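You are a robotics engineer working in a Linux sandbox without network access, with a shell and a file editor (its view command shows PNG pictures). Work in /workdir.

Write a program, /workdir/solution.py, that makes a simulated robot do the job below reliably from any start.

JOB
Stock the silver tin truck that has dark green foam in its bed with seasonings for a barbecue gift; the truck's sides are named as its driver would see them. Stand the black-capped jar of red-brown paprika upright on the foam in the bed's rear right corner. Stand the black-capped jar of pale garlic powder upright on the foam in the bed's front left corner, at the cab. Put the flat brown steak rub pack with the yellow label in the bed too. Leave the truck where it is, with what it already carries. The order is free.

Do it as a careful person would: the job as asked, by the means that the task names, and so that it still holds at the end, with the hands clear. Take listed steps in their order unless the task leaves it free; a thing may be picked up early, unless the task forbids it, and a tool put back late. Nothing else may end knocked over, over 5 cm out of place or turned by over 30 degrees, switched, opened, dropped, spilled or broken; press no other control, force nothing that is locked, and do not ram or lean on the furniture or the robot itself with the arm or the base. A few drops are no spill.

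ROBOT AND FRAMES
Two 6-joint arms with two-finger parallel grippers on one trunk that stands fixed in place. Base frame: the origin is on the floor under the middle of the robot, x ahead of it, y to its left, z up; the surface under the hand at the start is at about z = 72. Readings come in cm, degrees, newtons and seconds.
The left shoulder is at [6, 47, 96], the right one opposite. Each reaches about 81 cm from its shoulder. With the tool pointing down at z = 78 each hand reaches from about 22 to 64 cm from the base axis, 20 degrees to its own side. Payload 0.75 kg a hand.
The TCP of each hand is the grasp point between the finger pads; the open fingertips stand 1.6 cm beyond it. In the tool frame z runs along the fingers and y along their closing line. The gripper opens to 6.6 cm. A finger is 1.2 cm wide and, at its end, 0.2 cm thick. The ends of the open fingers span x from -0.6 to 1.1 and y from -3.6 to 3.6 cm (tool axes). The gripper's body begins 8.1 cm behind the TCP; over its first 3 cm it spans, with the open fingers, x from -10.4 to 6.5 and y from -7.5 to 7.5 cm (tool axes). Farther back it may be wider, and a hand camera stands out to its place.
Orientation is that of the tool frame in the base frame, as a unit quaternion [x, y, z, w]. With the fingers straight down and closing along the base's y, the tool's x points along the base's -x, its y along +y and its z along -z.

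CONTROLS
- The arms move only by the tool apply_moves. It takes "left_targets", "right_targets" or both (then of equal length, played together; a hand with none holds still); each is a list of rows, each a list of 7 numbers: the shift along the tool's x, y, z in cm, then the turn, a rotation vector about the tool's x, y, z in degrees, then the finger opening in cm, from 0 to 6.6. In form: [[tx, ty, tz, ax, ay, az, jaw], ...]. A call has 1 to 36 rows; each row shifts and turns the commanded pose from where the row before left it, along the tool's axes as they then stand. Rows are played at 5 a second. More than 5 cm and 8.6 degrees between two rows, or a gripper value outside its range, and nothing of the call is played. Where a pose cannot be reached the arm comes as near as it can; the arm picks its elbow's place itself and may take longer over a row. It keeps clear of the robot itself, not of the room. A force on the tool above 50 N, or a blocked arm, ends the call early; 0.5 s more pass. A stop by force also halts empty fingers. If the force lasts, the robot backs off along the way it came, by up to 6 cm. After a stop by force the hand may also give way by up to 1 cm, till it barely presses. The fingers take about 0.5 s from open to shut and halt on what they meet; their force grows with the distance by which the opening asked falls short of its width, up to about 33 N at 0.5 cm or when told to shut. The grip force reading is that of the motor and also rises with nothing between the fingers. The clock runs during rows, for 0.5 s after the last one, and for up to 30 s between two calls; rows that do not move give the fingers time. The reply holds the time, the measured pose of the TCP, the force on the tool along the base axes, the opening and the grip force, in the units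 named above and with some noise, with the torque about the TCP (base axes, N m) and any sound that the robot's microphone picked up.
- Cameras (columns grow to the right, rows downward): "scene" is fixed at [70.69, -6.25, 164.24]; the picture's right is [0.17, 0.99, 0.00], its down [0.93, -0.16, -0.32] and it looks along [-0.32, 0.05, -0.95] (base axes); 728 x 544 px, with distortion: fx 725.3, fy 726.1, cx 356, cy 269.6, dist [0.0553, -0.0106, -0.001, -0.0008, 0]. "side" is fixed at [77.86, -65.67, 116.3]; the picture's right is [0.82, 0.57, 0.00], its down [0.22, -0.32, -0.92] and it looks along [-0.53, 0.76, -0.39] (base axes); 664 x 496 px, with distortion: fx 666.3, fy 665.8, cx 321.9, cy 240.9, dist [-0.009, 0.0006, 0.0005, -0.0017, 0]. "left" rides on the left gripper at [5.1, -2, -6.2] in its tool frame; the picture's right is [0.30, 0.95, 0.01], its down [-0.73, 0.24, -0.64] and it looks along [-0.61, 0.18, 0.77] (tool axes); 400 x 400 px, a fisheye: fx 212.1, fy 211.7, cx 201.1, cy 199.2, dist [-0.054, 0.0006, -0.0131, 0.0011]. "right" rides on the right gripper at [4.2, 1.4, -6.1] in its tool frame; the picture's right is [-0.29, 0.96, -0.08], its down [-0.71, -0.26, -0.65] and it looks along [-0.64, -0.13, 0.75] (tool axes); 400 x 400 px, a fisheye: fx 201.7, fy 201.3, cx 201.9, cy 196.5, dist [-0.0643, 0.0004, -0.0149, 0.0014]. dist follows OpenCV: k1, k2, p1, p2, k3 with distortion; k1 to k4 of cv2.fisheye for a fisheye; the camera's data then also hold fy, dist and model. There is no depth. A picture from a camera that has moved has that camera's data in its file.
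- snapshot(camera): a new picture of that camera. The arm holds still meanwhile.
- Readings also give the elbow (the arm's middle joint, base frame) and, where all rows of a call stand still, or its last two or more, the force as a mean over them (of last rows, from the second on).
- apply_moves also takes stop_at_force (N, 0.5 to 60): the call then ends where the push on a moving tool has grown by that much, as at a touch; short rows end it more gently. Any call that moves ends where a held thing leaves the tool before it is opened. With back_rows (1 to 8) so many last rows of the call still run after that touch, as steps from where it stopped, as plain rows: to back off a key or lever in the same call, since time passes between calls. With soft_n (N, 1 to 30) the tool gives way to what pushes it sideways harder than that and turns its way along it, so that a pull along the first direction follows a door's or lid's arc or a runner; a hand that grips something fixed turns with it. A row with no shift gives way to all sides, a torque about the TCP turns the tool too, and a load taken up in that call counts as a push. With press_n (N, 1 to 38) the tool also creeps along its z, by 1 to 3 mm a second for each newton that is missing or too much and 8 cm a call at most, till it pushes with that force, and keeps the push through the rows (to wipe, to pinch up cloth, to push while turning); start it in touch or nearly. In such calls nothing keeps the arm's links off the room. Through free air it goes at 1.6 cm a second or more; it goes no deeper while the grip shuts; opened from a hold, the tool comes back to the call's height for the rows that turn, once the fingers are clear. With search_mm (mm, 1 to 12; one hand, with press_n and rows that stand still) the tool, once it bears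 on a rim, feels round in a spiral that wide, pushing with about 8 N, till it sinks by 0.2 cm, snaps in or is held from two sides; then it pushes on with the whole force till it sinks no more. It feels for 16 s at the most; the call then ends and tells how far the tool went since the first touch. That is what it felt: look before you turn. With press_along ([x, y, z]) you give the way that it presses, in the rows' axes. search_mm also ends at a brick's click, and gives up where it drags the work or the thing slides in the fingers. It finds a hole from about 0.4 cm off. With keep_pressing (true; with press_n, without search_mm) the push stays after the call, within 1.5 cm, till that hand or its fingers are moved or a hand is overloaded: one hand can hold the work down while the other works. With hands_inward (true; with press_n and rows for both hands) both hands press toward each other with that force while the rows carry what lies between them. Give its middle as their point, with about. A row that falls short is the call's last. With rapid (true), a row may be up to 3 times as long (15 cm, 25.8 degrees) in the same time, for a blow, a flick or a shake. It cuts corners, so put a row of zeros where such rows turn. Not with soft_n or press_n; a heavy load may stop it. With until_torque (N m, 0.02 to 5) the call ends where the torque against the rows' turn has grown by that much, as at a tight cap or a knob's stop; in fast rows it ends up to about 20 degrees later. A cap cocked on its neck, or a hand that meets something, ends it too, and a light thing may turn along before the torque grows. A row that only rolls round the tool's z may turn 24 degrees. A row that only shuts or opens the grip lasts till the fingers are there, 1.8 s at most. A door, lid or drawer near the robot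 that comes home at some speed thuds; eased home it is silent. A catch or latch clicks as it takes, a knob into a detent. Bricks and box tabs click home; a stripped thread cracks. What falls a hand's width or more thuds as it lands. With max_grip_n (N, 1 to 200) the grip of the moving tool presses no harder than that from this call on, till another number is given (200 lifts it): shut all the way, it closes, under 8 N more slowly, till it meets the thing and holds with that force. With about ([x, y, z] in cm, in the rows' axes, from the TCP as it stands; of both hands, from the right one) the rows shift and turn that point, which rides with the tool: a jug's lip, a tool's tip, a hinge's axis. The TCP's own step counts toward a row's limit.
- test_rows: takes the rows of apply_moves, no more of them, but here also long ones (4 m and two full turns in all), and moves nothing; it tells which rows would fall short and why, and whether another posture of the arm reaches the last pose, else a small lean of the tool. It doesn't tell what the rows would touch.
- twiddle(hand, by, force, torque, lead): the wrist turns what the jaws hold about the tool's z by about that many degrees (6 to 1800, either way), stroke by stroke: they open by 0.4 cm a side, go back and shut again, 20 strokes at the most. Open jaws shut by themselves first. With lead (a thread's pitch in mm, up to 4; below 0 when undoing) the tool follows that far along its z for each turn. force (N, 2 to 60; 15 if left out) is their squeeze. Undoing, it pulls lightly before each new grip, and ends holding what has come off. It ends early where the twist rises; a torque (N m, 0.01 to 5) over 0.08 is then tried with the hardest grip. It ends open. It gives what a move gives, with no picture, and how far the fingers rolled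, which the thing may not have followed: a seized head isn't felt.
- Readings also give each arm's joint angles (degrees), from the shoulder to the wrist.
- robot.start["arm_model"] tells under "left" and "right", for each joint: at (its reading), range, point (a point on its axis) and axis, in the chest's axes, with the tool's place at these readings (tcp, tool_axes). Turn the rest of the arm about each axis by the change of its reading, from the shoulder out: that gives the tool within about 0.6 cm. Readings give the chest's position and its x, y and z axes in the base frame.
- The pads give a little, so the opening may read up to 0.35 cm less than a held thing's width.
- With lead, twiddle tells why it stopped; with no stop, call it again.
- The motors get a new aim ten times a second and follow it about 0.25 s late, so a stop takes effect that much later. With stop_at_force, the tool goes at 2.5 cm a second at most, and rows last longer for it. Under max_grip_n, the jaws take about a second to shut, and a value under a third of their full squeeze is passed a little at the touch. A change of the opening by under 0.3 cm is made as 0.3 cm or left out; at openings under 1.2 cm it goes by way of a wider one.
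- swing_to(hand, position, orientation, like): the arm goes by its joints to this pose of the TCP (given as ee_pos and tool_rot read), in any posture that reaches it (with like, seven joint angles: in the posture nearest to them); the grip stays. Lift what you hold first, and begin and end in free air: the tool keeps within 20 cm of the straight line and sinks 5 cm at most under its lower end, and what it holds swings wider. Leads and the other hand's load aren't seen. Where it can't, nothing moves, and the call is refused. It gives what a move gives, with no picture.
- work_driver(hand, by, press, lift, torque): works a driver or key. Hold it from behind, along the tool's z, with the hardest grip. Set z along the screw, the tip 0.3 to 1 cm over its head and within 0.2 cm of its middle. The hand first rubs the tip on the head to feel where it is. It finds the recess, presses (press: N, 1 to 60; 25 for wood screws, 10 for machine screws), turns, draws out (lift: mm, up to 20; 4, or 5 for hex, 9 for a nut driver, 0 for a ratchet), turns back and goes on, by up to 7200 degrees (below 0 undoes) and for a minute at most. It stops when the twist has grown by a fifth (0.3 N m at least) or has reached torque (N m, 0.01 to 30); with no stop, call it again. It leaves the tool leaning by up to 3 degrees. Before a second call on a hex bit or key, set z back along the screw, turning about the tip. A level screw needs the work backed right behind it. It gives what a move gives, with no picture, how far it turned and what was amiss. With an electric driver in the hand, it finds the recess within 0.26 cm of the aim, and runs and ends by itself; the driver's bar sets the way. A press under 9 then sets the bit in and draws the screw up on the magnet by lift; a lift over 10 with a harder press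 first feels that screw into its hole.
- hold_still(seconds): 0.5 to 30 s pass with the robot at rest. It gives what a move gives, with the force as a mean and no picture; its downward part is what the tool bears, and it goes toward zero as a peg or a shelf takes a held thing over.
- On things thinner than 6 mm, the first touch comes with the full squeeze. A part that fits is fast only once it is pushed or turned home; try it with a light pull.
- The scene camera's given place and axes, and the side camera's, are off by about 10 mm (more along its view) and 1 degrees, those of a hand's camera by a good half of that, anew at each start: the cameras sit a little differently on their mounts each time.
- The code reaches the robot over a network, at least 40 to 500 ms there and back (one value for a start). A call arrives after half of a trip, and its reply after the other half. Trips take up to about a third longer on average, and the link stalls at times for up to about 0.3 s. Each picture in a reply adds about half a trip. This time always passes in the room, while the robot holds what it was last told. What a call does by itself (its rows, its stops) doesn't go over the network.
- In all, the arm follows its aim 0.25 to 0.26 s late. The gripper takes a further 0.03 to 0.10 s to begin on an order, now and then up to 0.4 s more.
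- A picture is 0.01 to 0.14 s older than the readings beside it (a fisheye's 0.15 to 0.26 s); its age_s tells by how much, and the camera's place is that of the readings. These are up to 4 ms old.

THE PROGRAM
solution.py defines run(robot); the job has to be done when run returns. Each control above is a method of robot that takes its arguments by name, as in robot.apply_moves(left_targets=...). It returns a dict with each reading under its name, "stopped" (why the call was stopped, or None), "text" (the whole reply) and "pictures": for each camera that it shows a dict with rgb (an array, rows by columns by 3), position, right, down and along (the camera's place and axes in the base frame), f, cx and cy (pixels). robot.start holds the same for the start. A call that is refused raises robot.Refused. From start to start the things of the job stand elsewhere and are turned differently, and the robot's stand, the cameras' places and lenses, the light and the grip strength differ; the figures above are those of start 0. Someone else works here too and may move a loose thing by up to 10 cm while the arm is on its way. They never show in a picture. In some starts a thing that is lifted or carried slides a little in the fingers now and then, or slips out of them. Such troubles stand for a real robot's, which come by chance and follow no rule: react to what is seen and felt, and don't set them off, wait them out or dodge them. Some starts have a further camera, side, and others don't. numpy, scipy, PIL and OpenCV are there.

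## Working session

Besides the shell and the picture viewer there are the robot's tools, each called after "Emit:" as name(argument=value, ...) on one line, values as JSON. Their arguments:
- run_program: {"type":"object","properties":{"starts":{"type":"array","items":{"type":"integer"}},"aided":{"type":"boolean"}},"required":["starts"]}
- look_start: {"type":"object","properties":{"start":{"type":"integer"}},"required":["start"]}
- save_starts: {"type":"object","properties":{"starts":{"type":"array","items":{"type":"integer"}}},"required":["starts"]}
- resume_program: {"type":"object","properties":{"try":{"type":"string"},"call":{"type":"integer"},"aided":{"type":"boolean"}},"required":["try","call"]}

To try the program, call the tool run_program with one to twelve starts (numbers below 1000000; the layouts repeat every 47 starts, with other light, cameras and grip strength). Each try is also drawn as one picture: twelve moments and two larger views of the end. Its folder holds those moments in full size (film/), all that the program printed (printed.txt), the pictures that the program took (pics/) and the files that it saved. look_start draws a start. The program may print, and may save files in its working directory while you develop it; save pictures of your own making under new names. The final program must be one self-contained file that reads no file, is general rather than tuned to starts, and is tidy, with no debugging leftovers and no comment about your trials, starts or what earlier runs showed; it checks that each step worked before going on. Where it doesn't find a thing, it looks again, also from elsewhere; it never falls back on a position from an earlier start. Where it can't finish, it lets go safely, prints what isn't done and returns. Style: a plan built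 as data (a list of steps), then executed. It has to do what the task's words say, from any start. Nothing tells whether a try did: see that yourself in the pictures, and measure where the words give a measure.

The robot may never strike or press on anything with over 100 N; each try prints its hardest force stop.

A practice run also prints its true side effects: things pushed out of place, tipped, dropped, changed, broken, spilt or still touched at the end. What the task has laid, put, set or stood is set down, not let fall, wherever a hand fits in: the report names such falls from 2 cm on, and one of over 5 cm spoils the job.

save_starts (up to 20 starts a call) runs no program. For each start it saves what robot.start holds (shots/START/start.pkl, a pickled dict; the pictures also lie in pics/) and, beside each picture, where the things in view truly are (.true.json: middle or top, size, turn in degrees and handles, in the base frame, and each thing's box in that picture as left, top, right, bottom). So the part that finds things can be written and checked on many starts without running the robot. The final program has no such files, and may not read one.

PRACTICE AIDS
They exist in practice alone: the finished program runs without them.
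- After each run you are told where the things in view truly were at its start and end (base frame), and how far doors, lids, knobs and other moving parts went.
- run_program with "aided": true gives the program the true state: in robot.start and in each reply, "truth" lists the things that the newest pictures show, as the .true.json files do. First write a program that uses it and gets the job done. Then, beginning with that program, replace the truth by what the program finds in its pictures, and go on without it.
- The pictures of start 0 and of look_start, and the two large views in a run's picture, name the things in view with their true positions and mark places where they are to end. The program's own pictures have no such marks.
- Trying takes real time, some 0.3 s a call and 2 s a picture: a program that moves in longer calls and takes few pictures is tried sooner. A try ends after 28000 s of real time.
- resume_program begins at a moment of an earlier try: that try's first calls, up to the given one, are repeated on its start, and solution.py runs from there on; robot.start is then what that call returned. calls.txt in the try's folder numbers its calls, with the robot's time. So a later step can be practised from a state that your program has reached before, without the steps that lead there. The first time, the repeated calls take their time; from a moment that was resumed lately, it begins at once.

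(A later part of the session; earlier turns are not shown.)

```bash
cd /workdir; cat src/c_view.py src/d_world.py
```

```text
# ---------------------------------------------------------------- pictures

def sample(image, pixels):
    """Interpolated values at an array of pixel positions; zero outside the picture."""
    flat = pixels.reshape(-1, 2).astype(np.float32)
    padded = np.zeros((len(flat) // 1024 + 1, 1024, 2), np.float32)
    padded.reshape(-1, 2)[:len(flat)] = flat
    values = cv2.remap(image, padded, None, cv2.INTER_LINEAR)
    depth = image.shape[2:]
    return values.reshape((-1,) + depth)[:len(flat)].reshape(pixels.shape[:-1] + depth)


class View:
    """A picture, its lens, and the joint angles and openings of both arms at that moment."""

    def __init__(self, camera, picture, joints, openings):
        self.camera, self.picture, self.joints, self.openings = camera, picture, joints, openings
        self.pose = camera_pose(picture)
        self.focal = np.array([picture["f"], picture.get("fy", picture["f"])])
        self.centre = np.array([picture["cx"], picture["cy"]])
        self.distortion = picture.get("dist", np.zeros(5))
        self.fisheye = picture.get("model") == "fisheye"
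        self.rgb = np.asarray(picture["rgb"], np.float32)
        bright = cv2.GaussianBlur(self.rgb.mean(2), (0, 0), 0.7)
        smooth = cv2.GaussianBlur(self.rgb, (0, 0), 1.0)
        self.inside = np.zeros_like(bright)
        self.inside[3:-3, 3:-3] = 1
        if self.fisheye:
            rows, columns = np.indices(bright.shape)
            rim = np.linalg.norm(self.project(apply(turn(62 * Y), Z)) - self.centre)
            self.inside *= np.hypot(columns - self.centre[0], rows - self.centre[1]) < rim
        lit = (self.inside > 0) & (bright > np.median(bright[self.inside > 0]))
        self.white = np.median(smooth[lit], axis=0)
        balanced = smooth * self.white.mean() / self.white
        self.channels = np.dstack([bright, balanced[..., 2] - balanced[..., 0]])
        self.gain = self.inside / (bright + 18)
        red, green, blue = np.moveaxis(np.log(smooth / self.white + 0.04), 2, 0)
        self.tints = np.dstack([(red + green + blue) / 3, red - green, green - blue])
        self.colour_maps = {}

    def colour(self, name):
        """How well each pixel fits this colour, from 0 to 1."""
        if name not in self.colour_maps:
            excess = (self.tints - np.clip(self.tints, *COLOURS[name])) / (0.25, 0.04, 0.06)
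            self.colour_maps[name] = (self.inside * np.exp(-np.sum(excess ** 2, 2))).astype(np.float32)
        return self.colour_maps[name]

    def project(self, points):
        """Pixels of points that are given in the camera's frame."""
        x, y, z = np.moveaxis(points, -1, 0)
        if self.fisheye:
            radius = np.hypot(x, y) + 1e-9
            angle = np.arctan2(radius, z)
            bend = np.polyval([*self.distortion[::-1], 1], np.minimum(angle, 1.3) ** 2)
            plane = points[..., :2] * (angle * bend / radius)[..., None]
        else:
            k1, k2, p1, p2, k3 = self.distortion
            x, y = np.clip([x, y] / np.maximum(z, 1e-3), -2, 2)
            square = x * x + y * y
            bend = np.polyval([k3, k2, k1, 1], np.minimum(square, 1))
            plane = np.stack([x * bend + 2 * p1 * x * y + p2 * (square + 2 * x * x),
                              y * bend + 2 * p2 * x * y + p1 * (square + 2 * y * y)], -1)
        return plane * self.focal + self.centre

    def slopes(self, channel, blur):
        """The gradient of a channel in relation to the local brightness."""
        image = cv2.GaussianBlur(self.channels[..., channel], (0, 0), blur)
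        gradient = np.dstack([cv2.Sobel(image, cv2.CV_32F, 1, 0), cv2.Sobel(image, cv2.CV_32F, 0, 1)])
        return gradient * (self.gain * np.hypot(1, blur) / 8).astype(np.float32)[..., None]

    def find_edges(self, pixels, normals, channels, reach):
        """The offset of the likeliest rising edge along each normal, and its strength (0 to 1)."""
        offsets = np.arange(-reach - 1, reach + 1.1, 0.5)
        across = pixels[:, None] + offsets[:, None] * normals[:, None]
        along = np.multiply.outer([-1.5, 0, 1.5], normals @ [[0, 1], [-1, 0]])[:, :, None]
        index = np.arange(len(pixels))
        profile = sample(self.channels, across + along).mean(0)[index, :, channels]
        slope = profile[:, 2:] - profile[:, :-2]
        before, middle, after = slope[:, :-2], slope[:, 1:-1], slope[:, 2:]
        strength = middle * sample(self.gain, across[:, 2:-2])
        strength *= (middle >= before) & (middle > after) & (strength > 0.012)
        offsets = offsets[2:-2]
        best = index, np.argmax(strength * np.exp(-(offsets / reach) ** 2), axis=1)
        curve = np.minimum(before[best] - 2 * middle[best] + after[best], -1e-6)
        fraction = np.clip(0.25 * (before[best] - after[best]) / curve, -0.5, 0.5)
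        return offsets[best[1]] + fraction, np.minimum(strength[best] / 0.06, 1)


def camera_pose(picture):
    axes = np.column_stack([picture["right"], picture["down"], picture["along"]])
    return pose_of(picture["position"], Rotation.from_matrix(axes).as_matrix())


# ---------------------------------------------------------------- estimation

class Belief:
    """A Gaussian over named groups of unknowns."""

    def __init__(self):
        self.slots, self.mean, self.cov = {}, np.zeros(0), np.zeros((0, 0))

    def reset(self, key, spread, mean=0.0):
        if key not in self.slots:
            self.slots[key] = len(self.mean) + np.arange(len(spread))
            self.mean, self.cov = (np.pad(a, (0, len(spread))) for a in (self.mean, self.cov))
        slot = self.slots[key]
        self.mean[slot] = mean
        self.cov[slot] = self.cov[:, slot] = 0
        self.loosen(key, spread)

    def loosen(self, key, spread):
        self.cov[self.slots[key], self.slots[key]] += np.square(spread)

    def __getitem__(self, key):
        return self.mean[self.slots[key]]

    def modes(self, keys):
        """The indices of these groups, and independent ways in which they and the rest may err."""
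        index = np.concatenate([self.slots[key] for key in dict.fromkeys(keys)])
        index = index[self.cov[index, index] > 1e-12]
        variances, axes = np.linalg.eigh(self.cov[np.ix_(index, index)])
        return index, self.cov[:, index] @ axes / np.sqrt(np.maximum(variances, 1e-12))


@dataclass
class Thing:
    """A shape at a pose relative to its carrier: the table, the truck or a hand."""
    shape: object
    carrier: str
    pose: np.ndarray


class World:
    """What is known of the things and of the errors of the arms and the cameras."""
    JOINT_ERROR = [1.2, 0.8, 0.8, 3.0, 2.5, 3.0]
    JOINT_PLAY = [0.04, 0.04, 0.04, 0.15, 0.12, 0.15]

    def __init__(self, chains, mounts):
        self.chains, self.mounts = chains, mounts
        self.things, self.belief, self.current = {}, Belief(), None
        self.random = np.random.default_rng(0)
        self.belief.reset("table", [1.5], 72.0)
        self.belief.reset(("scene", "mount"), [1.2, 1.2, 2.0, 1.2, 1.2, 1.0])
        for hand in HANDS:
            self.belief.reset((hand, "mount"), [0.45, 0.45, 0.6, 0.5, 0.5, 0.5])
            self.belief.reset((hand, "joints"), self.JOINT_ERROR)
        self.forget_play()

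    def forget_play(self):
        """The play in the joints is new after every move."""
        self.current = None
        for hand in HANDS:
            self.belief.reset((hand, "play"), self.JOINT_PLAY)

    def attend(self, view):
        """Take up the state of the hands in this view."""
        if view is not self.current:
            self.forget_play()
            self.current = view
            for hand in HANDS:
                self.put((hand, "fingers"), Fingers(view.openings[hand]), hand, np.eye(4), [0.05] * 3 + [0.3] * 3)

    def put(self, name, shape, carrier, pose, spread):
        """Start afresh on where a thing is; what is known of its size stays."""
        if (name, "size") not in self.belief.slots:
            self.belief.reset((name, "size"), shape.stretch_spread)
        self.belief.reset((name, "pose"), spread)
        self.things[name] = Thing(shape, carrier, pose)

    def joint_error(self, hand):
        return self.belief[hand, "joints"] + self.belief[hand, "play"]

    def scale(self, name):
        return 1 + self.belief[name, "size"] @ self.things[name].shape.stretches

    def pose(self, name, moment=None):
        """The true pose of the table, a hand or a thing; the moment holds the arms' readings."""
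        if name == "table":
            return shift(z=self.belief["table"][0])
        if name in HANDS:
            return self.chains[name].forward(moment.joints[name] + self.joint_error(name))
        thing = self.things[name]
        return self.pose(thing.carrier, moment) @ self.hold(name) @ shift(z=thing.shape.foot * self.scale(name)[2])

    def hold(self, name):
        """A thing's pose relative to its carrier."""
        return self.things[name].pose @ twist(self.belief[name, "pose"])

    def load(self, hand):
        """The name of what this hand holds, if anything."""
        held = [name for name, thing in self.things.items() if thing.carrier == hand and name != (hand, "fingers")]
        return held[0] if held else None

    def placement(self, name, moment=None):
        """The map from a thing's model to the base frame, with its size."""
        return self.pose(name, moment) @ np.diag([*self.scale(name), 1])

    def camera(self, view):
        name = view.camera
        given = self.pose(name, view) @ self.mounts[name] if name in HANDS else view.pose
        return given @ twist(self.belief[name, "mount"])

    def unknowns(self, name):
        """The groups of unknowns on which the pose of this camera, hand or thing depends."""
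        if name == "table":
            return [name]
        if name in HANDS:
            return [(name, "mount"), (name, "joints"), (name, "play")]
        if name in self.things:
            return [(name, "pose"), (name, "size")] + self.unknowns(self.things[name].carrier)
        return [(name, "mount")]

    def pixels(self, view, points):
        return view.project(apply(np.linalg.inv(self.camera(view)), points))

    def in_sight(self, view, points, ignore=()):
        """Which of these points are in the picture and not hidden by a thing or an arm."""
        eye = self.camera(view)[:3, 3]
        seen = sample(view.inside, self.pixels(view, points)) > 0.99
        for name, thing in self.things.items():
            if name not in ignore:
                back = np.linalg.inv(self.placement(name, view))
                local = apply(back, points)
                enter, leave = crossings(local, apply(back, eye) - local, thing.shape.screens)
                seen &= np.all(np.minimum(leave, 1) < np.maximum(enter, 0.002), axis=1)
        for hand in HANDS:
            if hand != view.camera:
                tool, joints, _ = self.chains[hand].links(view.joints[hand])
                limb = np.vstack([np.linspace(joints[1], joints[2], 6), np.linspace(joints[2], joints[4], 7),
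                                  apply(tool, [(0, 0, -16), (0, 4, -10), (0, -4, -10), (-7, 0, -10)])])
                miss = np.linalg.norm(np.cross(unit(points - eye)[:, None], limb - eye), axis=2)
                seen &= miss.min(1) > 5.5
        return seen

    def match(self, view, name):
        """Fit a thing to a picture and learn from it. Gives the quality, or 0 if it is not there."""
        self.attend(view)
        fit = self.last = Fit(self, view, name)
        if fit.quality < self.things[name].shape.least_match or fit.surprise > 6:
            return 0.0
        self.belief.mean, self.belief.cov = fit.mean, fit.cov
        return fit.quality

    def calibrate(self, views):
        """Match a hand's fingers, then the truck in that order of its views which explains them best."""
        view = views[0]
        brightest = dict(view.picture, rgb=np.max([other.rgb for other in views], axis=0))
        self.match(View(view.camera, brightest, view.joints, view.openings), (view.camera, "fingers"))
        self.fq = self.last.quality
        before, outcomes = self.belief, []
        for first in range(len(views)):
            self.belief = copy.deepcopy(before)
            qualities = [self.match(view, "truck") for view in views[first:] + views[:first]]
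            outcomes.append((np.mean(qualities), self.belief))
        self.oq = [o[0] for o in outcomes]
        quality, self.belief = max(outcomes, key=lambda outcome: outcome[0])
        self.current = None
        return quality


class Fit:
    """The best match of one thing's edges to one picture that the belief allows."""

    def __init__(self, world, view, name):
        self.world, self.view, self.name = world, view, name
        self.quality, self.surprise = 0.0, 0.0
        self.mean, self.cov = world.belief.mean, world.belief.cov
        self.gather()
        if self.shown > 0.2:
            keys = world.unknowns(view.camera) + world.unknowns(name)
            self.index, self.modes = world.belief.modes(keys)
            self.refine(self.search())

    def gather(self):
        """Collect the model's edge points that the picture should show."""
        placement = self.world.placement(self.name, self.view)
        eye = relative(placement, self.world.camera(self.view))[:3, 3]
        shape = self.world.things[self.name].shape
        edges = shape.edges(eye)
        points, tangents, low = (np.vstack([getattr(edge, part) for edge in edges])
                                 for part in ("points", "tangents", "low_side"))
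        owner = np.repeat(np.arange(len(edges)), [len(edge.points) for edge in edges])
        ignore = () if isinstance(shape, Truck) else (self.name,)
        seen = self.world.in_sight(self.view, apply(placement, points), ignore)
        self.shown = seen.mean()
        handed = np.sum(np.cross(points - eye, tangents) * low, 1)
        self.points, self.tangents = points[seen], (tangents * np.sign(handed)[:, None])[seen]
        self.channels = np.array([edge.channel for edge in edges])[owner[seen]]
        model_error = 0.03 * self.view.focal[0] / np.linalg.norm(self.points - eye, axis=1)
        crowd = np.maximum(np.bincount(owner[seen])[owner[seen]] / 3, 2)
        self.trust = 1 / ((0.3 ** 2 + model_error ** 2) * crowd)
        self.seen, self.owner, self.eye = seen, owner, eye

    def pixels(self, mean, points):
        belief = self.world.belief
        kept, belief.mean = belief.mean, mean
        to_camera = relative(self.world.camera(self.view), self.world.placement(self.name, self.view))
        belief.mean = kept
        return self.view.project(apply(to_camera, points))

    def outline(self, amounts):
        """Pixels and normals of the edge points, given so much of each mode."""
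        mean = self.world.belief.mean + self.modes @ amounts
        pixels, ahead = self.pixels(mean, np.array([self.points, self.points + 0.02 * self.tangents]))
        return pixels, unit(ahead - pixels) @ [[0, -1], [1, 0]]

    def rates(self, amounts):
        """How the pixels move with each mode."""
        mean = self.world.belief.mean + self.modes @ amounts
        nudges = 1e-4 * np.eye(len(mean))[self.index]
        moved = np.stack([self.pixels(mean + nudge, self.points) for nudge in nudges], -1)
        return (moved - self.pixels(mean, self.points)[..., None]) / 1e-4 @ self.modes[self.index]

    def search(self):
        """A random search, from coarse to fine, along the modes that move the outline most."""
        start = np.zeros(self.modes.shape[1])
        (pixels, normals), rates = self.outline(start), self.rates(start)
        across = np.einsum("ni,nik->nk", normals, rates) / np.sqrt(len(pixels))
        _, spreads, axes = np.linalg.svd(across, full_matrices=False)
        spreads, axes = spreads[spreads > 0.5], axes[spreads > 0.5]
        if not len(spreads):
            return start
        motion = (rates @ axes.T).reshape(-1, len(spreads)).T.astype(np.float32)
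        count = int(np.clip(30 * np.prod(1 + spreads), 300, 12000))
        guesses = 1.3 * self.world.random.normal(size=(count, len(spreads)))
        weights = np.sqrt(self.trust) / np.sqrt(self.trust).sum()
        for blur in (2.5, 1.8, 1.2, 0.8, 0.5):
            moved = pixels.astype(np.float32) + (guesses.astype(np.float32) @ motion).reshape(len(guesses), -1, 2)
            scores = -0.004 * np.sum(guesses ** 2, 1)
            for channel in np.unique(self.channels):
                own = self.channels == channel
                slope = np.einsum("gni,ni->gn", sample(self.view.slopes(channel, blur), moved[:, own]), normals[own])
                scores += np.clip(slope / 0.08, 0, 1) @ weights[own]
            best = guesses[np.argsort(-scores)[:30]]
            steps = self.world.random.normal(size=(40,) + best.shape) * np.minimum(0.6 * blur / spreads, 0.7)
            guesses = np.vstack([best, *(best + steps)])
        return best[0] @ axes

    def refine(self, amounts):
        """An iterated Kalman update that pays little heed to stray edges."""
        rates = self.rates(amounts)
        for reach in (4, 3, 2, 2):
            pixels, normals = self.outline(amounts)
            offsets, strength = self.view.find_edges(pixels, normals, self.channels, reach)
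            across = np.einsum("ni,nik->nk", normals, rates)
            wanted = offsets + across @ amounts
            for _ in range(5):
                misses = wanted - across @ amounts
                weighted = across.T * (self.trust * strength / (1 + (misses / (0.5 * reach)) ** 2) ** 2)
                remaining = np.linalg.inv(weighted @ across + np.eye(len(amounts)))
                amounts = remaining @ weighted @ wanted
        self.quality = np.average(strength * (np.abs(misses) < 1.0), weights=np.sqrt(self.trust))
        self.surprise = np.linalg.norm(amounts)
        self.mean = self.mean + self.modes @ amounts
        self.cov = self.cov - self.modes @ (np.eye(len(amounts)) - remaining) @ self.modes.T
        self.dbg = (pixels + offsets[:, None] * normals, normals, strength, misses)
```

```bash
cd /workdir; cat src/e_finder.py src/f_rig.py src/g_planner.py
```

```text
# ---------------------------------------------------------------- finding things

def resting_spread(shape, pose, slide, spin, rise=0.0, tip=0.0):
    """The spread of a pose, along its own axes, for a thing that rests on something level."""
    up = np.abs(pose[2, :3])
    spread = np.r_[slide * (1 - up) + rise * up, tip * (1 - up) + spin * up]
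    spread[5] *= not shape.is_round
    return spread


def in_bed(world, points):
    if "truck" not in world.things:
        return np.zeros(np.shape(points)[:-1], bool)
    local = apply(np.linalg.inv(world.placement("truck")), points)
    return np.all(np.abs(local[..., :2]) < Truck.bed, axis=-1)


def resemblance(world, view, shape, placements):
    """How well the colours in the view agree with the shape in each of these placements."""
    eyes = (np.linalg.inv(placements) @ world.camera(view)[:, 3])[:, :3]
    scores = 1.0
    for colour, points in shape.patches(eyes):
        placed = points @ placements[:, :3, :3].transpose(0, 2, 1) + placements[:, None, :3, 3]
        scores = scores * sample(view.colour(colour), world.pixels(view, placed)).mean(1)
    return np.sqrt(scores)


def likely_poses(world, views, shape, posture, refuted):
    """A few poses, on the table or on the foam, at which the views show the shape's colours."""
    xs, ys = np.arange(16, 70, 0.5), np.arange(-58, 58, 0.5)
    floor = lattice(xs, ys, world.belief["table"])
    floor[:, 2] += Truck.foot * in_bed(world, floor)
    footing = shift(z=shape.foot)
    key = apply(posture @ footing, shape.key_point)
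    evidence = 0
    for view in views:
        seen = sample(view.colour(shape.key_colour), world.pixels(view, floor + key * Z)).reshape(len(xs), -1)
        evidence += cv2.morphologyEx(cv2.GaussianBlur(seen, (0, 0), 1.5), cv2.MORPH_TOPHAT, np.ones((25, 25)))
    spots = floor[np.argsort(-evidence.ravel())[:1500]]
    yaws = [0] if shape.is_round and lean(posture) < 1 else range(0, 360, 15)
    poses = np.tile([turn(yaw * Z) @ shift(*-key[:2]) @ posture for yaw in yaws], (len(spots), 1, 1))
    spots = np.repeat(spots, len(yaws), axis=0)
    poses[:, :3, 3] += spots
    scores = sum(resemblance(world, view, shape, poses @ footing) ** 2 for view in views)
    for pose in refuted:
        scores[np.linalg.norm((poses - pose) @ [*shape.key_point, 1], axis=1) < 2.5] = 0
    for _ in range(4):
        best = np.argmax(scores)
        if scores[best] > 0.05:
            yield poses[best]
        scores[np.linalg.norm(spots - spots[best], axis=1) < 3] = 0


def shows_other_spice(world, views, name):
    """Whether the strip under a jar's cap is plainly red for garlic, or plainly pale for paprika."""
    jar, rednesses, sharpness = world.things[name].shape, [], []
    for view in views:
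        placement = world.placement(name, view)
        eyes = relative(placement, world.camera(view))[None, :3, 3]
        label, strip = (world.pixels(view, apply(placement, jar.front(eyes, np.linspace(*span, 6)))).reshape(6, -1, 2)
                        for span in ((1.2, 3.6), (6.0, 7.0)))
        tints = sample(view.tints, strip).mean(1) - np.clip(sample(view.tints, label).mean((0, 1)), -0.05, 0.05)
        rednesses.append(np.max(tints @ (0, 1, -0.5)))
        sharpness.append(np.linalg.norm(strip[0, 2] - strip[-1, 2]))
    world.red = np.average(rednesses, weights=np.power(sharpness, 3))
    return max(sharpness) > 3.5 and (np.average(rednesses, weights=np.power(sharpness, 3)) > 0.07) != jar.red


def confirm(world, views, name):
    """Match a thing in the views. Gives how strongly they bear it out; 0 leaves the belief as it was."""
    shape, before = world.things[name].shape, copy.deepcopy(world.belief)
    support, witnesses = 0.0, []
    world.note, world.red = [], 0
    for view in views:
        world.attend(view)
        kept = copy.deepcopy(world.belief)
        quality = world.match(view, name)
        likeness = resemblance(world, view, shape, world.placement(name, view)[None])[0]
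        world.note += [world.last.quality, world.last.surprise, likeness]
        if quality and likeness > 0.2:
            support += quality * likeness
            witnesses.append(view)
        else:
            world.belief = kept
    if witnesses and isinstance(shape, Jar) and shows_other_spice(world, witnesses, name):
        world.belief, support = before, 0.0
    return support


def find(world, views, name, shape, postures, refuted=()):
    """Search the views for a thing and enter the best guess in the world. Tells whether there is one."""
    world.things.pop(name, None)
    before = world.belief
    guesses = [pose for posture in postures for pose in likely_poses(world, views, shape, posture, refuted)]
    best_support, best_belief, best_thing = 0.15, before, None
    world.sup = []
    for pose in guesses:
        world.belief = copy.deepcopy(before)
        on_foam = float(in_bed(world, pose[:3, 3]))
        spread = resting_spread(shape, pose, 0.7, 8, 0.03 + 0.4 * on_foam, 6 * on_foam)
        world.put(name, shape, "table", relative(world.pose("table"), pose), spread)
        placement = world.placement(name)[None]
        likeness = [resemblance(world, view, shape, placement)[0] for view in views]
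        support = confirm(world, [views[i] for i in np.argsort(likeness)[::-1][:5] if likeness[i] > 0.15], name)
        world.sup.append(support)
        thing = world.things.pop(name)
        if support > best_support:
            best_support, best_belief, best_thing = support, world.belief, thing
    world.belief = best_belief
    if best_thing:
        world.things[name] = best_thing
    return best_thing is not None


# ---------------------------------------------------------------- the robot

class Setback(Exception):
    """Something has not worked."""


def rows_between(a, b, jaw):
    """Rows for apply_moves from one pose to another, none of them too long."""
    count = int(max(distance(a, b) / 4.8, np.linalg.norm(turn_of(relative(a, b))) / 8.3)) + 1
    poses = [blend(a, b, part) for part in np.linspace(0, 1, count + 1)]
    steps = [relative(before, after) for before, after in zip(poses, poses[1:])]
    return [[*step[:3, 3].tolist(), *turn_of(step).tolist(), jaw] for step in steps]


class Rig:
    """Moves the hands to true poses, allowing for the friction in the joints, and takes pictures."""
    DROOP = np.array([0, 1.0, 0.3, 0, 0, 0])    # how far each joint hangs below its command

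    def __init__(self, robot):
        self.robot, start = robot, robot.start
        chest = pose_of(start["chest position"], np.transpose(start["chest axes"]))
        self.chains = {hand: Chain(start["arm_model"][hand], chest) for hand in HANDS}
        self.jaws = dict.fromkeys(HANDS, OPEN)
        self.lead = {hand: np.zeros(6) for hand in HANDS}
        self.stickiness = {hand: np.ones(6) for hand in HANDS}
        self.read(start)
        self.mounts = {hand: relative(chain.forward(self.joints[hand]), camera_pose(start["pictures"][hand]))
                       for hand, chain in self.chains.items()}
        self.world = World(self.chains, self.mounts)

    def read(self, reply):
        self.joints, self.openings = {}, {}
        for hand, chain in self.chains.items():
            tool = pose_of(reply[f"{hand}_ee_pos"], Rotation.from_quat(reply[f"{hand}_tool_rot"]).as_matrix())
            self.joints[hand] = chain.inverse(tool, np.array(reply[f"{hand}_joint angles"])[chain.used])
            self.openings[hand] = reply[f"{hand}_opening"]

    def tool(self, hand):
        return self.world.pose(hand, self)

    def snapshot(self, camera):
        time.sleep(0.7)     # a picture is older than its readings, so the arm has to be at rest
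        picture = self.robot.snapshot(camera=camera)["pictures"][camera]
        if camera in HANDS:
            tool = camera_pose(picture) @ np.linalg.inv(self.mounts[camera])
            self.joints[camera] = self.chains[camera].inverse(tool, self.joints[camera])
        view = View(camera, picture, dict(self.joints), dict(self.openings))
        self.world.attend(view)
        return view

    def play(self, hand, rows, **options):
        self.world.forget_play()
        for first in range(0, len(rows), 36):
            try:
                reply = self.robot.apply_moves(**{f"{hand}_targets": rows[first:first + 36]}, **options)
            except self.robot.Refused as refusal:
                raise Setback(f"a move was refused ({refusal})") from None
            self.read(reply)
            if reply["stopped"]:
                self.lead[hand] = self.DROOP.copy()
                raise Setback(f"the {hand} arm was stopped ({reply['stopped']})")

    def friction(self, hand):
        """By how much each joint's command has to lead before the joint moves."""
        points = self.chains[hand].links(self.joints[hand])[1]
        stretch = np.linalg.norm((points[4] - points[1])[:2])
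        return self.stickiness[hand] * (0.15, 0.45 + 0.013 * stretch, 0.4, 0.1, 0.16, 0.14)

    def follow(self, hand, path):
        """Lead the joints along a path of readings."""
        chain, friction, lead = self.chains[hand], self.friction(hand), self.lead[hand]
        reached = turning_point = self.joints[hand]
        commands = [reached + lead]
        for joints in path:
            moves = np.abs(joints - reached) > 0.03
            way = np.sign(joints - reached)
            turning_point = np.where(moves & (way * lead < 0), reached, turning_point)
            lead = np.where(moves, way * np.maximum(friction, way * lead), lead)
            if len(commands) == 1:
                commands.append(reached + lead)
            reached = np.where(moves, joints, reached)
            commands.append(reached + lead)
        poses = [chain.forward(command - self.DROOP) for command in commands + commands[-1:]]
        self.play(hand, [row for a, b in zip(poses, poses[1:]) for row in rows_between(a, b, self.jaws[hand])])
        travel, lag = self.joints[hand] - turning_point, commands[-1] - self.joints[hand]
        self.lead[hand] = np.where(np.abs(travel) > 4, np.sign(travel) * friction, lag)

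    def move(self, hand, target, step=2.5):
        """Take the hand along a straight line, by about this much in each row."""
        chain, error = self.chains[hand], self.world.joint_error(hand)
        joints = chain.posture(target)
        if joints is None:
            raise Setback(f"a pose is out of the {hand} arm's reach")
        self.follow(hand, chain.glide(self.joints[hand] + error, joints, step) - error)

    def nudge(self, hand, point, offset):
        """Shift a point of the tool a little, and learn from the joints that have to turn back."""
        joints = self.joints[hand]
        tool, points, axes = self.chains[hand].links(joints)
        change = np.linalg.pinv(np.radians(np.cross(axes, apply(tool, point) - points)).T) @ offset
        turns_back = (change * self.lead[hand] < 0) & (np.abs(change) > 0.03)
        self.follow(hand, [joints + change])
        shortfall = np.sign(change) * (joints + change - self.joints[hand]) / self.friction(hand)
        self.stickiness[hand] = np.clip(self.stickiness[hand] + turns_back * np.clip(shortfall / 4, -0.1, 0.1), 0.5, 1.6)

    def settle(self, hand, target, point=np.zeros(3), tolerance=0.2, step=0.8):
        """Move, then nudge until this point of the tool is where the target puts it."""
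        self.move(hand, target, step)
        for _ in range(8):
            miss = apply(target, point) - apply(self.tool(hand), point)
            if np.linalg.norm(miss * (1, 1, 0.6)) < tolerance:
                break
            self.nudge(hand, point, miss)

    def set_jaws(self, hand, opening, rows=3, **options):
        self.jaws[hand] = float(opening)
        self.play(hand, [[0.0] * 6 + [self.jaws[hand]]] * rows, **options)


# ---------------------------------------------------------------- planning

BASE_PLATE = np.array([[(-40, -70, 0), (19, 70, 84)]])
HAND_BALLS = np.array([(0, -5, -11, 3), (0, 0, -11, 3), (0, 5, -11, 3), (-7.5, 0, -11, 3),
                       (4, 0, -9.5, 2.5), (0, 0, -16, 4), (0, 0, -21, 4.5)])    # centres and radii


def gaps(world, points, ignore=None):
    """The distance of each point from the table, the robot's base plate and the things that stand about."""
    gap = points[..., 2] - world.belief["table"][0]
    obstacles = [(world.placement(name), thing.shape.solids) for name, thing in world.things.items()
                 if name != ignore and thing.carrier not in HANDS]
    for placement, boxes in obstacles + [(np.eye(4), BASE_PLATE)]:
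        local = apply(np.linalg.inv(placement), points)[..., None, :]
        outside = np.maximum(boxes[:, 0] - local, local - boxes[:, 1])
        signed = np.linalg.norm(np.maximum(outside, 0), axis=-1) + np.minimum(outside.max(-1), 0)
        gap = np.minimum(gap, signed.min(-1))
    return gap


def clearances(world, hand, tools, opening, ignore=None):
    """For each pose, the least gap round the hand and its load, and their least height over the table."""
    corners = [Fingers(opening).corners]
    if (load := world.load(hand)) not in (None, ignore):
        low, high = world.things[load].shape.solids[0]
        corners.append(apply(world.hold(load), lattice(*np.linspace(low, high, 3).T)))
    balls = np.vstack([np.pad(np.vstack(corners), [(0, 0), (0, 1)]), HAND_BALLS, [*world.mounts[hand][:3, 3], 2]])
    centres = np.array([apply(tool, balls[:, :3]) for tool in tools])
    heights = centres[..., 2] - world.belief["table"][0]
    return (gaps(world, centres, ignore) - balls[:, 3]).min(1), (heights - balls[:, 3]).min(1)


def awkwardness(chain, tool):
    """A cost for the posture that reaches a pose; infinite if there is no sound one."""
    joints = chain.posture(tool)
    if joints is None:
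        return np.inf
    _, shoulder, elbow, roll, bend, spin = joints
    room = np.array([shoulder / 10, (elbow - 35) / 22, (125 - abs(roll)) / 70,
                     (bend - 14) / 16, (120 - bend) / 25, (168 - abs(spin)) / 70])
    return 3 * np.sum(np.maximum(1 - room, 0) ** 2) + abs(roll) / 300 if room.min() > 0 else np.inf


def cheapest(world, hand, tools, opening, ignore=None, extra=0.0, least_gap=0.15):
    """The cost and the index of the best of these poses."""
    gap = clearances(world, hand, tools, opening, ignore)[0] - least_gap
    costs = np.where(gap > 0, extra + 3 * np.maximum(1 - gap / 0.9, 0) ** 2, np.inf)
    best = np.inf, 0
    for index in np.argsort(costs):
        if costs[index] < best[0]:
            best = min(best, (costs[index] + awkwardness(world.chains[hand], tools[index]), index))
    return best


def vantage(world, hand, point, swing, tilt, reach):
    """A pose whose camera shows the point above the fingers, as near as may be to these wishes."""
    outward = bearing(point - world.chains[hand].shoulder)
    changes = lattice(range(-60, 61, 20), (-20, -10, 0, 10), (0, 3, 7, 12, 20))
    tools = []
    for heading, tipped, away in changes + (outward + swing, tilt, reach):
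        eye = point - away * tool_pose(point, heading, tipped + 16)[:3, 2]
        tools.append(tool_pose(eye, heading, tipped) @ shift(*-world.mounts[hand][:3, 3]))
    too_low = clearances(world, hand, tools, OPEN)[1] < 13
    extra = np.where(too_low, np.inf, np.abs(changes) @ (0.03, 0.05, 0.1))
    cost, index = cheapest(world, hand, tools, OPEN, extra=extra, least_gap=3.5)
    if cost == np.inf:
        raise Setback(f"the {hand} hand has no place to look from")
    return tools[index]


def raised(chain, tool, height):
    """The pose at another height, drawn towards the shoulder as far as the reach requires."""
    tool = shift(z=height - tool[2, 3]) @ tool
    inward = -level(bearing(apply(tool, -20 * Z) - chain.shoulder))
    for pull in np.arange(0, 20, 0.25):
        if chain.posture(shift(*pull * inward) @ tool) is not None:
            return shift(*pull * inward) @ tool
    raise Setback("the hand cannot be raised there")


def overpass(world, hand, start, target, opening):
    """The ends of the lowest level path between two poses that passes well over everything."""
    chain = world.chains[hand]
    for height in max(start[2, 3], target[2, 3]) + np.arange(0, 30, 1.5):
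        ends = [raised(chain, tool, height) for tool in (start, target)]
        path = chain.glide(*map(chain.posture, ends), step=2)
        gap, headroom = clearances(world, hand, ends + [chain.forward(joints) for joints in path], opening)
        if gap.min() > 1.8 and headroom.min() > 11:
            return ends
    raise Setback(f"the {hand} hand has no clear path")


@dataclass
class Grip:
    """A hand, its pose in the frame of the thing, and the thing's width between its fingers."""
    cost: float = np.inf
    hand: str = None
    pose: np.ndarray = None
    width: float = 0.0

    @property
    def opening(self):
        return min(OPEN, self.width + 2.6)


def best_grip(world, name, goals, reach_thing=True):
    """The best grip for taking the thing from where it is to one of these poses."""
    shape, scale, pose = world.things[name].shape, world.scale(name), world.pose(name)
    best = Grip()
    for hand, hold, tilt in itertools.product(HANDS, shape.holds, (25, 32, 18, 39, 10, 46, 55)):
        cost = hold.cost + ((tilt - 25) / 22) ** 2
        if cost > best.cost:
            continue
        grip = Grip(cost, hand, None, hold.width * scale[0])
        held = tool_pose((shape.height * scale[2] - hold.depth) * Z, 0, tilt) @ shift(-Fingers.middle, 0, -hold.retreat)
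        poses = [turn(spin * Z) @ held for spin in hold.spins]
        grip.cost += cheapest(world, hand, [goal @ poses[0] for goal in goals], grip.width + 1, name)[0]
        if reach_thing and grip.cost < best.cost:
            askew = 20 * np.abs([(pose @ other)[2, 1] for other in poses])
            cost, index = cheapest(world, hand, [pose @ other for other in poses], grip.opening, name, askew)
            grip.cost, grip.pose = grip.cost + cost, poses[index]
        best = min(best, grip, key=lambda candidate: candidate.cost)
    return best


def bare_spot(world, views, ignore):
    """A spot on the table, in easy reach of both hands, that the views show to be empty."""
    spots = lattice(range(28, 50), range(-24, 25), world.belief["table"])
    disc = np.vstack([radius * level(np.arange(0, 360, 30)) for radius in (1, 2.2, 3.4)])
    points = (spots[:, None] + disc).reshape(-1, 3)
    bare = np.max([sample(view.colour("bare"), world.pixels(view, points)) * world.in_sight(view, points)
                   for view in views], axis=0).reshape(len(spots), -1).mean(1)
    crowding = np.maximum(8 - gaps(world, spots + 8 * Z, ignore), 0)
    return spots[np.argmin(100 * (1 - bare) + crowding ** 2 + np.linalg.norm(spots[:, :2] - (31, 0), axis=1))]
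```

```bash
cd /workdir; cat dev/hook.py dev/rec.py dev/rp.py dev/off.py dev/build.py; tail -n 50 runs/009_start8/out.txt | cut -c1-170
```

```text
import traceback
_run=run
def run(robot):
    R=Recorder(robot); G=globals(); S=dict(job=None,n=0,depth=0,snap=0,infind=0)
    def pr(*a): R.pr(f"{len(R.LOG)-1:3d} {R.last['time_s']:4.0f}",' '*S['depth']+' '.join(f'{x:.2f}' if isinstance(x,float) else str(x) for x in a))
    G['pr']=pr
    def tru(n):
        T=R.T; w=S['job'].world
        if n not in w.things or 'truck' not in w.things or n=='truck': return ''
        P=relative(w.pose('truck'),w.pose(n,S['job'].rig)); o=f' est{P[:3,3]} ln{np.degrees(P[:2,2]).round(1)}'
        if n in T and 'gift truck bed' in T:
            b=T['gift truck bed']; t=T[n]; c=apply(np.linalg.inv(shift(*b['top'])@turn(b['yaw']*Z)),t['centre'])
            o+=f" err{apply(P,t['size'][2]/2*Z)-c} tilt{t['tilt']} low{t['foot_top_z'][0]-b['top'][2]:.1f}"+('' if t in R.truth else ' (old)')
        return o
    G['tru']=tru
    def hook(o,n,pre=None,post=None):
        f=G[n] if o is None else getattr(o,n)
        def g(*a,**k):
            if pre: pre(*a,**k)
            r=f(*a,**k)
            if post: post(r,*a,**k)
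            return r
        G.__setitem__(n,g) if o is None else setattr(o,n,g)
    hook(Job,'__init__',post=lambda r,j,*a:S.update(job=j))
    for n in('survey','locate','pick','put_down','let_go','stock','inspect','recover','seat','review'):
        if hasattr(Job,n): hook(Job,n,pre=lambda j,*a,n=n,**k:pr('>',n,*[getattr(x,'name',x) for x in a[:2] if isinstance(x,(str,Step))],*[tru(j.world.load(h)) for h in HANDS]))
    hook(Setback,'__init__',pre=lambda s,*a:pr('!!',*a))
    hook(World,'calibrate',post=lambda r,w,v:pr('cal',v[0].camera,w.fq,np.array(w.oq)))
    hook(None,'find',pre=lambda *a:S.update(infind=1),post=lambda r,w,v,n,*a:(S.update(infind=0),pr('find',n,np.array(w.sup),tru(n))))
    def conf(r,w,v,n):
        if not S['infind']: S.setdefault('notes',[]).append('/'.join(f'{x:.2f}'.lstrip('0') for x in w.note)+(f' r{w.red:.2f}' if w.red else ''))
    hook(None,'confirm',post=conf)
    def trk(r,j,v,n,*a,**k):
        pr('trk',n[:3],float(r),'|'.join(S.pop('notes',[])),tru(n)); R.LOG[-1]['world']=copy.deepcopy((j.world.belief,j.world.things))
    hook(Job,'track',post=trk)
    hook(None,'best_grip',post=lambda r,w,n,g,**k:pr('grip',n[:3],k,float(r.cost),r.hand,*([round(180-lean(r.pose)),r.pose[2,3],r.width] if r.pose is not None else [])))
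    hook(Rig,'nudge',pre=lambda g,h,p,o:S.setdefault('miss',[]).append(o))
    def stl(r,g,h,t,point=np.zeros(3),*a,**k): pr('settle',*[(10*m).round(1) for m in S.pop('miss',[])+[apply(t,point)-apply(g.tool(h),point)]])
    hook(Rig,'settle',post=stl)
    try: _run(R)
    except Exception: R.pr(traceback.format_exc()[-900:]); print('CRASH')
    finally:
        for st in PLAN: pr('end',st.name[:3],tru(st.name))
        R.save()


import pickle
class Recorder:
    def __init__(s,robot): s.r=robot; s.start=robot.start; s.Refused=robot.Refused; s.LOG=[dict(kind='start',r=robot.start)]; s.last=robot.start; s.tag=''; s.T={}; s.tr(robot.start); s.out=open('out.txt','w')
    def pr(s,*a): print(*a,file=s.out,flush=True)
    def tr(s,r):
        s.truth=r.get('truth',[])
        for t in s.truth: s.T[t['name']]=t
    def apply_moves(s,**k):
        r=s.last=s.r.apply_moves(**k); s.tr(r); s.LOG.append(dict(kind='go',r=r,k=k)); return r
    def snapshot(s,camera):
        r=s.r.snapshot(camera=camera); s.tr(r); s.LOG.append(dict(kind='snap',r=r,cam=camera,tag=s.tag,last=s.last)); return r
    def save(s): pickle.dump(s.LOG,open('log.pkl','wb'))
np.set_printoptions(suppress=True,linewidth=200,precision=2)
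"""show snapshots with overlay: rp.py RUN call call ..."""
from off import *
import sol,types
class U(pickle.Unpickler):
    def find_class(s,m,n): return getattr(sol,n) if hasattr(sol,n) and not m.startswith('numpy') else super().find_class(m,n)
def loadlog(run): return U(open(f'/workdir/runs/{run}/log.pkl','rb')).load()
def at(L,i):
    w=setup(L[0]['r']); e=L[i]; v=mkview(w,e['cam'],e['r']['pictures'][e['cam']],e['last'])
    for j in list(range(i,min(i+4,len(L))))+list(range(i,0,-1)):
        if 'world' in L[j]: w.belief,w.things=copy.deepcopy(L[j]['world']); break
    if j==i: w.current=v
    w.attend(v); return w,v
if __name__=='__main__':
    ims=[];lab=[]
    for a in sys.argv[1:]:
        if '_' in a: L=loadlog(a); r=a; continue
        w,v=at(L,int(a)); o=draw(w,v,k=2); ims.append(o[:520,40:760] if v.fisheye else cv2.resize(o,(696,520),interpolation=cv2.INTER_AREA)); lab.append(r+' '+a)
    cv2.imwrite('/workdir/view/a.png',montage(ims,min(3,len(ims)),.8 if len(ims)>2 else 1,lab))
import sys,pickle,time; sys.path.insert(0,'/workdir/dev')
from sol import *
from mont import montage
from tab import truth
np.set_printoptions(suppress=True,linewidth=200,precision=2)
def setup(r0):
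    chest=shift(0,0,96)
    chains={h:Chain(r0['arm_model'][h],chest) for h in HANDS}
    mounts={h:relative(pose_of(r0[h+'_ee_pos'],Rotation.from_quat(r0[h+'_tool_rot']).as_matrix()),camera_pose(r0['pictures'][h])) for h in HANDS}
    return World(chains,mounts)
def mkview(w,cam,pic,last):
    J={h:np.array(last[h+'_joint angles'])[w.chains[h].used] for h in HANDS}
    if cam in HANDS: J[cam]=w.chains[cam].inverse(camera_pose(pic)@np.linalg.inv(w.mounts[cam]),J[cam])
    return View(cam,pic,J,{h:last[h+'_opening'] for h in HANDS})
def load(run):
    L=pickle.load(open(f'/workdir/runs/{run}/log.pkl','rb')); w=setup(L[0]['r']); V=[]; T={}
    for e in L:
        for t in e['r'].get('truth',[]): T.setdefault(t['name'],t)
        if e['kind']=='snap': v=mkview(w,e['cam'],e['r']['pictures'][e['cam']],e['last']); v.tag=e['tag']; v.truth=e['r'].get('truth'); V.append(v)
    return w,V,T
def draw(w,v,names=None,k=2,g=.7):
    o=cv2.resize((255*(v.rgb[...,::-1]/255.)**g).astype(np.uint8),None,fx=k,fy=k,interpolation=cv2.INTER_CUBIC)
    for n in names or w.things:
        f=Fit.__new__(Fit); f.world,f.view,f.name=w,v,n; f.gather()
        if len(f.points):
            for p,c in zip(f.pixels(w.belief.mean,f.points),f.channels): cv2.circle(o,tuple(int(z) for z in np.round((p+.5)*k-.5)),1 if k>1 else 0,(0,255,0) if c==0 else (255,100,0),-1)
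    return o
def puttruth(w,T,sp=1):
    b=T['gift truck bed']
    w.put('truck',Truck(),'table',shift(*b['top'][:2])@turn(b['yaw']*Z),[.04*sp,.04*sp,0,0,0,.3*sp])
    for n,S in(('garlic jar',Jar),('paprika jar',Jar),('steak rub pack',Pack)):
        t=T[n]; w.put(n,S(),'table',shift(*t['centre'][:2])@turn(t['yaw']*Z),[.04*sp,.04*sp,0,0,0,.3*sp*(S is Pack)])
    w.belief.reset('table',[.04*sp],T['garlic jar']['foot_top_z'][0])
import glob,sys
src=''.join(open(f).read() for f in sorted(glob.glob('/workdir/src/*.py')))
open('/workdir/dev/sol.py','w').write(src)
if len(sys.argv)>1:
    open('/workdir/solution.py','w').write(src+''.join(open('/workdir/dev/'+f).read() for f in sys.argv[1:] if f!='final'))
 50  133 find steak rub pack [0.83 0.36 0.   0.   0.   0.22 0.   0.  ]  est[ 21.51 -26.21  -4.62] ln[-0.  0.] err[-0.48  0.1   0.03] tilt0 low-4.7
 50  133 > inspect steak rub pack  
 59  168 trk ste 0.37 .35/2.14/.53/.50/1.63/.74|.38/2.14/.53/.52/.94/.74  est[ 21.76 -26.25  -4.63] ln[-0.  0.] err[-0.23  0.07  0.02] tilt0 low-4.7
 62  180 find steak rub pack [0.23 0.   0.   0.59 0.   0.   0.   0.18]  est[ 19.38 -25.46  -4.62] ln[-0.  0.] err[-2.61  0.85  0.03] tilt0 low-4.7
 62  180 > inspect steak rub pack  
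 69  208 trk ste 0.00 .23/1.46/.31/.08/1.86/.00|.28/2.77/.31/.25/3.66/.00  est[ 19.38 -25.46  -4.62] ln[-0.  0.] err[-2.61  0.85  0.03] tilt0 low-4.7
 73  222 find steak rub pack [1.06 0.   0.   0.22 0.   0.   0.   0.23]  est[ 21.82 -26.39  -4.6 ] ln[-0.  0.] err[-0.17 -0.08  0.05] tilt0 low-4.7
 73  222 > inspect steak rub pack  
 80  250 trk ste 0.00 .38/1.34/.72/.37/1.17/.00|.34/.78/.72/.37/.91/.00  est[ 21.82 -26.39  -4.6 ] ln[-0.  0.] err[-0.17 -0.08  0.05] tilt0 low-4.7
 85  266 find steak rub pack [0.78 0.   0.29 0.7  0.   0.   0.   0.23]  est[ 21.81 -26.35  -4.6 ] ln[-0.  0.] err[-0.18 -0.03  0.05] tilt0 low-4.7
 85  266 > inspect steak rub pack  
 94  300 trk ste 0.00 .33/1.32/.74/.40/1.11/.00|.29/.84/.74/.40/.95/.00  est[ 21.81 -26.35  -4.6 ] ln[-0.  0.] err[-0.18 -0.03  0.05] tilt0 low-4.7
 98  316 find steak rub pack [0.68 0.26 0.   0.   0.   0.   0.22 0.  ]  est[ 22.04 -26.62  -4.61] ln[-0.  0.] err[ 0.05 -0.3   0.04] tilt0 low-4.7
 98  316 > inspect steak rub pack  
105  345 trk ste 0.46 .33/.55/.59/.57/2.31/.79|.33/.52/.59/.58/.91/.79  est[ 21.89 -26.31  -4.62] ln[-0.  0.] err[-0.1   0.    0.03] tilt0 low-4.7
111  365 find steak rub pack [0.67 0.25 0.   0.   0.27 0.   0.   0.  ]  est[ 22.07 -26.61  -4.62] ln[-0.  0.] err[ 0.08 -0.29  0.03] tilt0 low-4.7
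111  365 > inspect steak rub pack  
120  402 trk ste 0.38 .37/.22/.86/.56/2.28/.68|.37/.13/.86/.57/.89/.68  est[ 21.88 -26.3   -4.62] ln[-0.  0.] err[-0.11  0.02  0.03] tilt0 low-4.7
126  421 find steak rub pack [0.27 0.34 0.   0.   0.   0.26 0.   0.  ]  est[ 21.78 -26.4   -4.61] ln[-0.  0.] err[-0.21 -0.09  0.04] tilt0 low-4.7
126  421 > inspect steak rub pack  
135  459 trk ste 0.00 .36/2.52/.71/.38/1.50/.00|.35/1.35/.71/.39/1.03/.00  est[ 21.78 -26.4   -4.61] ln[-0.  0.] err[-0.21 -0.09  0.04] tilt0 low-4.7
138  471 find steak rub pack [0.27 0.24 0.   0.26 0.   0.   0.   0.  ]  est[ 21.93 -26.1   -4.61] ln[-0.  0.] err[-0.07  0.21  0.04] tilt0 low-4.7
138  471 > inspect steak rub pack  
145  502 trk ste 0.00 .36/1.00/.81/.39/.63/.00|.37/.68/.81/.39/.62/.00  est[ 21.93 -26.1   -4.61] ln[-0.  0.] err[-0.07  0.21  0.04] tilt0 low-4.7
150  520 find steak rub pack [0.59 0.23 0.   0.   0.27 0.   0.   0.  ]  est[ 22.36 -26.53  -4.61] ln[-0.  0.] err[ 0.37 -0.21  0.04] tilt0 low-4.7
150  520 > inspect steak rub pack  
159  559 trk ste 0.28 .39/.88/.71/.24/.52/.00|.39/.50/.71/.24/.40/.00  est[ 22.11 -26.47  -4.61] ln[-0.  0.] err[ 0.12 -0.15  0.04] tilt0 low-4.7
163  574 find steak rub pack [0.55 0.53 0.   0.   0.   0.27 0.   0.  ]  est[ 22.19 -26.35  -4.61] ln[-0.  0.] err[ 0.2  -0.03  0.04] tilt0 low-4.7
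163  574 > inspect steak rub pack  
170  605 trk ste 0.00 .32/.81/.76/.40/1.69/.00|.32/.52/.76/.40/.69/.00  est[ 22.19 -26.35  -4.61] ln[-0.  0.] err[ 0.2  -0.03  0.04] tilt0 low-4.7
175  623 !! the steak rub pack was not found
Traceback (most recent call last):
  File "solution.py", line 1391, in run
    try: _run(R)
         ~~~~^^^
  File "solution.py", line 1336, in run
    Job(robot).execute(PLAN)
    ~~~~~~~~~~~~~~~~~~^^^^^^
  File "solution.py", line 1327, in execute
    self.locate(step)
    ~~~~~~~~~~~^^^^^^
  File "solution.py", line 1371, in g
    r=f(*a,**k)
  File "solution.py", line 1238, in locate
    raise Setback(f"the {name} was not found")
<run_path>.Setback: the steak rub pack was not found

175  623 end gar 
175  623 end pap 
175  623 end ste 
```

```bash
cd /workdir; ls runs/009_start3 runs/009_start3/pics | head -80; head -n 30 runs/009_start3/out.txt | cut -c1-170; ls runs/009_start8/pics | tr '\n' ' '
```

```text
runs/009_start3:
calls.txt
film
film.png
log.pkl
out.txt
pics
printed.txt
solution.py

runs/009_start3/pics:
000_left.json
000_left.png
000_right.json
000_right.png
000_scene.json
000_scene.png
000_side.json
000_side.png
007_scene.json
007_scene.png
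008_left.json
008_left.png
009_right.json
009_right.png
013_left.json
013_left.png
017_left.json
017_left.png
020_left.json
020_left.png
022_left.json
022_left.png
026_left.json
026_left.png
034_right.json
034_right.png
038_right.json
038_right.png
040_right.json
040_right.png
044_right.json
044_right.png
048_right.json
048_right.png
055_left.json
055_left.png
061_right.json
061_right.png
068_left.json
068_left.png
075_right.json
075_right.png
079_right.json
079_right.png
083_right.json
083_right.png
086_right.json
086_right.png
092_left.json
092_left.png
096_left.json
096_left.png
100_left.json
100_left.png
103_left.json
103_left.png
105_left.json
105_left.png
108_left.json
108_left.png
113_left.json
113_left.png
121_left.json
121_left.png
125_left.json
125_left.png
127_left.json
127_left.png
132_left.json
  0    0 > survey  
  7   13 find truck [0.77 0.76 0.76 0.77] 
 20   43 cal left 1.00 [0.87 0.87 0.87 0.86 0.87]
 36   78 cal right 1.00 [0.78 0.79 0.8  0.8  0.79]
 51  115 > locate steak rub pack  
 51  115 find steak rub pack [4.6  3.33 2.89 0.29 1.42 2.11 1.98 1.73]  est[ 20.93 -14.19  -4.62] ln[-0.  0.] err[ 0.31 -0.06  0.03] tilt0 low-4.6
 51  115 > inspect steak rub pack  
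 59  142 trk ste 1.67 .97/2.33/.99/.78/1.73/.91|.97/2.26/.99/.79/1.68/.91  est[ 20.75 -14.24  -4.6 ] ln[-0.  0.] err[ 0.13 -0.11  0.05] tilt0 low-4.6
 59  142 > locate paprika jar  
 59  142 find paprika jar [0.   2.07 0.   0.   0.   0.   0.   0.  ]  est[26.91 -3.02 -4.6 ] ln[-0.  0.] err[ 0.09 -0.18 -0.  ] tilt0 low-4.6
 59  142 > inspect paprika jar  
 64  165 trk pap 1.02 .77/.74/.70/.63/.65/.76 r0.21|.77/.71/.70/.63/.62/.76 r0.21  est[26.9  -3.09 -4.61] ln[-0.  0.] err[ 0.08 -0.25 -0.01] tilt0 low-4.6
 64  165 > locate garlic jar  
 64  165 find garlic jar [4.3  2.24 0.   0.   0.   0.   0.   0.23]  est[-15.37  -8.4   -4.59] ln[-0.  0.] err[0.04 0.07 0.01] tilt0 low-4.6
 64  165 > inspect garlic jar  
 72  197 trk gar 1.17 .76/.54/.79/.68/1.08/.83 r0.00|.76/.43/.79/.68/1.14/.83 r0.00  est[-15.45  -8.43  -4.6 ] ln[-0.  0.] err[-0.04  0.04  0.  ] tilt0 low-4.6
 72  197 > stock garlic jar  
 72  197 grip gar {} 1.92 left 32 8.32 4.21
 72  197 grip gar {'reach_thing': False} 0.20 right
 72  197 > pick garlic jar  
 75  208 trk gar 0.18 .58/.77/.30 r0.01|.58/.70/.30 r0.01  est[-15.46  -8.45  -4.59] ln[-0.  0.] err[-0.05  0.02  0.01] tilt0 low-4.6
 76  210 settle [0.9 0.3 2.6]
 77  210 trk gar 0.46 .62/.80/.73 r0.01|.63/.73/.73 r0.01  est[-15.48  -8.48  -4.59] ln[-0.  0.] err[-0.07 -0.01  0.01] tilt0 low-4.6
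 78  214 settle [-1.3  0.4 -0.9]
 79  214 trk gar 0.40 .55/.94/.72 r0.02|.56/.97/.71 r0.02  est[-15.5   -8.51  -4.58] ln[-0.  0.] err[-0.09 -0.04  0.02] tilt0 low-4.6
 80  216 settle [-1.2  0.5 -0.8]
 82  218 trk gar 0.39 .55/1.34/.70 r0.03|.57/.28/.69 r0.03  est[-15.45  -8.46  -4.48] ln[ 1.1 -0.1] err[ 0.03 -0.    0.02] tilt1 low-4.6
 82  218 > put_down left truck  est[-15.45  -8.46  -4.48] ln[ 1.1 -0.1] err[ 0.03 -0.    0.02] tilt1 low-4.6 
 86  229 trk gar 0.38 .47/2.22/.52 r0.04|.49/1.29/.87 r0.04  est[ 3.95 -1.3   2.35] ln[4.4 1.9] err[ 0.54  0.19 -0.57] tilt1 low2.9
 86  229 trk tru 0.00 .91/1.30/.00|.91/1.12/.00|.91/1.12/.00 
000_left.json 000_left.png 000_right.json 000_right.png 000_scene.json 000_scene.png 000_side.json 000_side.png 007_scene.json 007_scene.png 008_left.json 008_left.png 009_right.json 009_right.png 013_left.json 013_left.png 017_left.json 017_left.png 020_left.json 020_left.png 023_left.json 023_left.png 027_left.json 027_left.png 034_right.json 034_right.png 038_right.json 038_right.png 041_right.json 041_right.png 045_right.json 045_right.png 047_right.json 047_right.png 055_left.json 055_left.png 061_right.json 061_right.png 068_left.json 068_left.png 075_right.json 075_right.png 080_right.json 080_right.png 084_right.json 084_right.png 088_right.json 088_right.png 093_right.json 093_right.png 098_right.json 098_right.png 102_right.json 102_right.png 107_right.json 107_right.png 113_left.json 113_left.png 119_right.json 119_right.png 124_right.json 124_right.png 129_right.json 129_right.png 132_right.json 132_right.png 137_right.json 137_right.png 144_left.json 144_left.png 150_right.json 150_right.png 155_right.json 155_right.png 161_left.json 161_left.png 167_right.json 167_right.png 172_right.json 172_right.png 175_right.json 175_right.png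 179_right.json 179_right.png 183_right.json 183_right.png 189_left.json 189_left.png 195_right.json 195_right.png 199_right.json 199_right.png 204_right.json 204_right.png 207_right.json 207_right.png 212_right.json 212_right.png 217_left.json 217_left.png 
```

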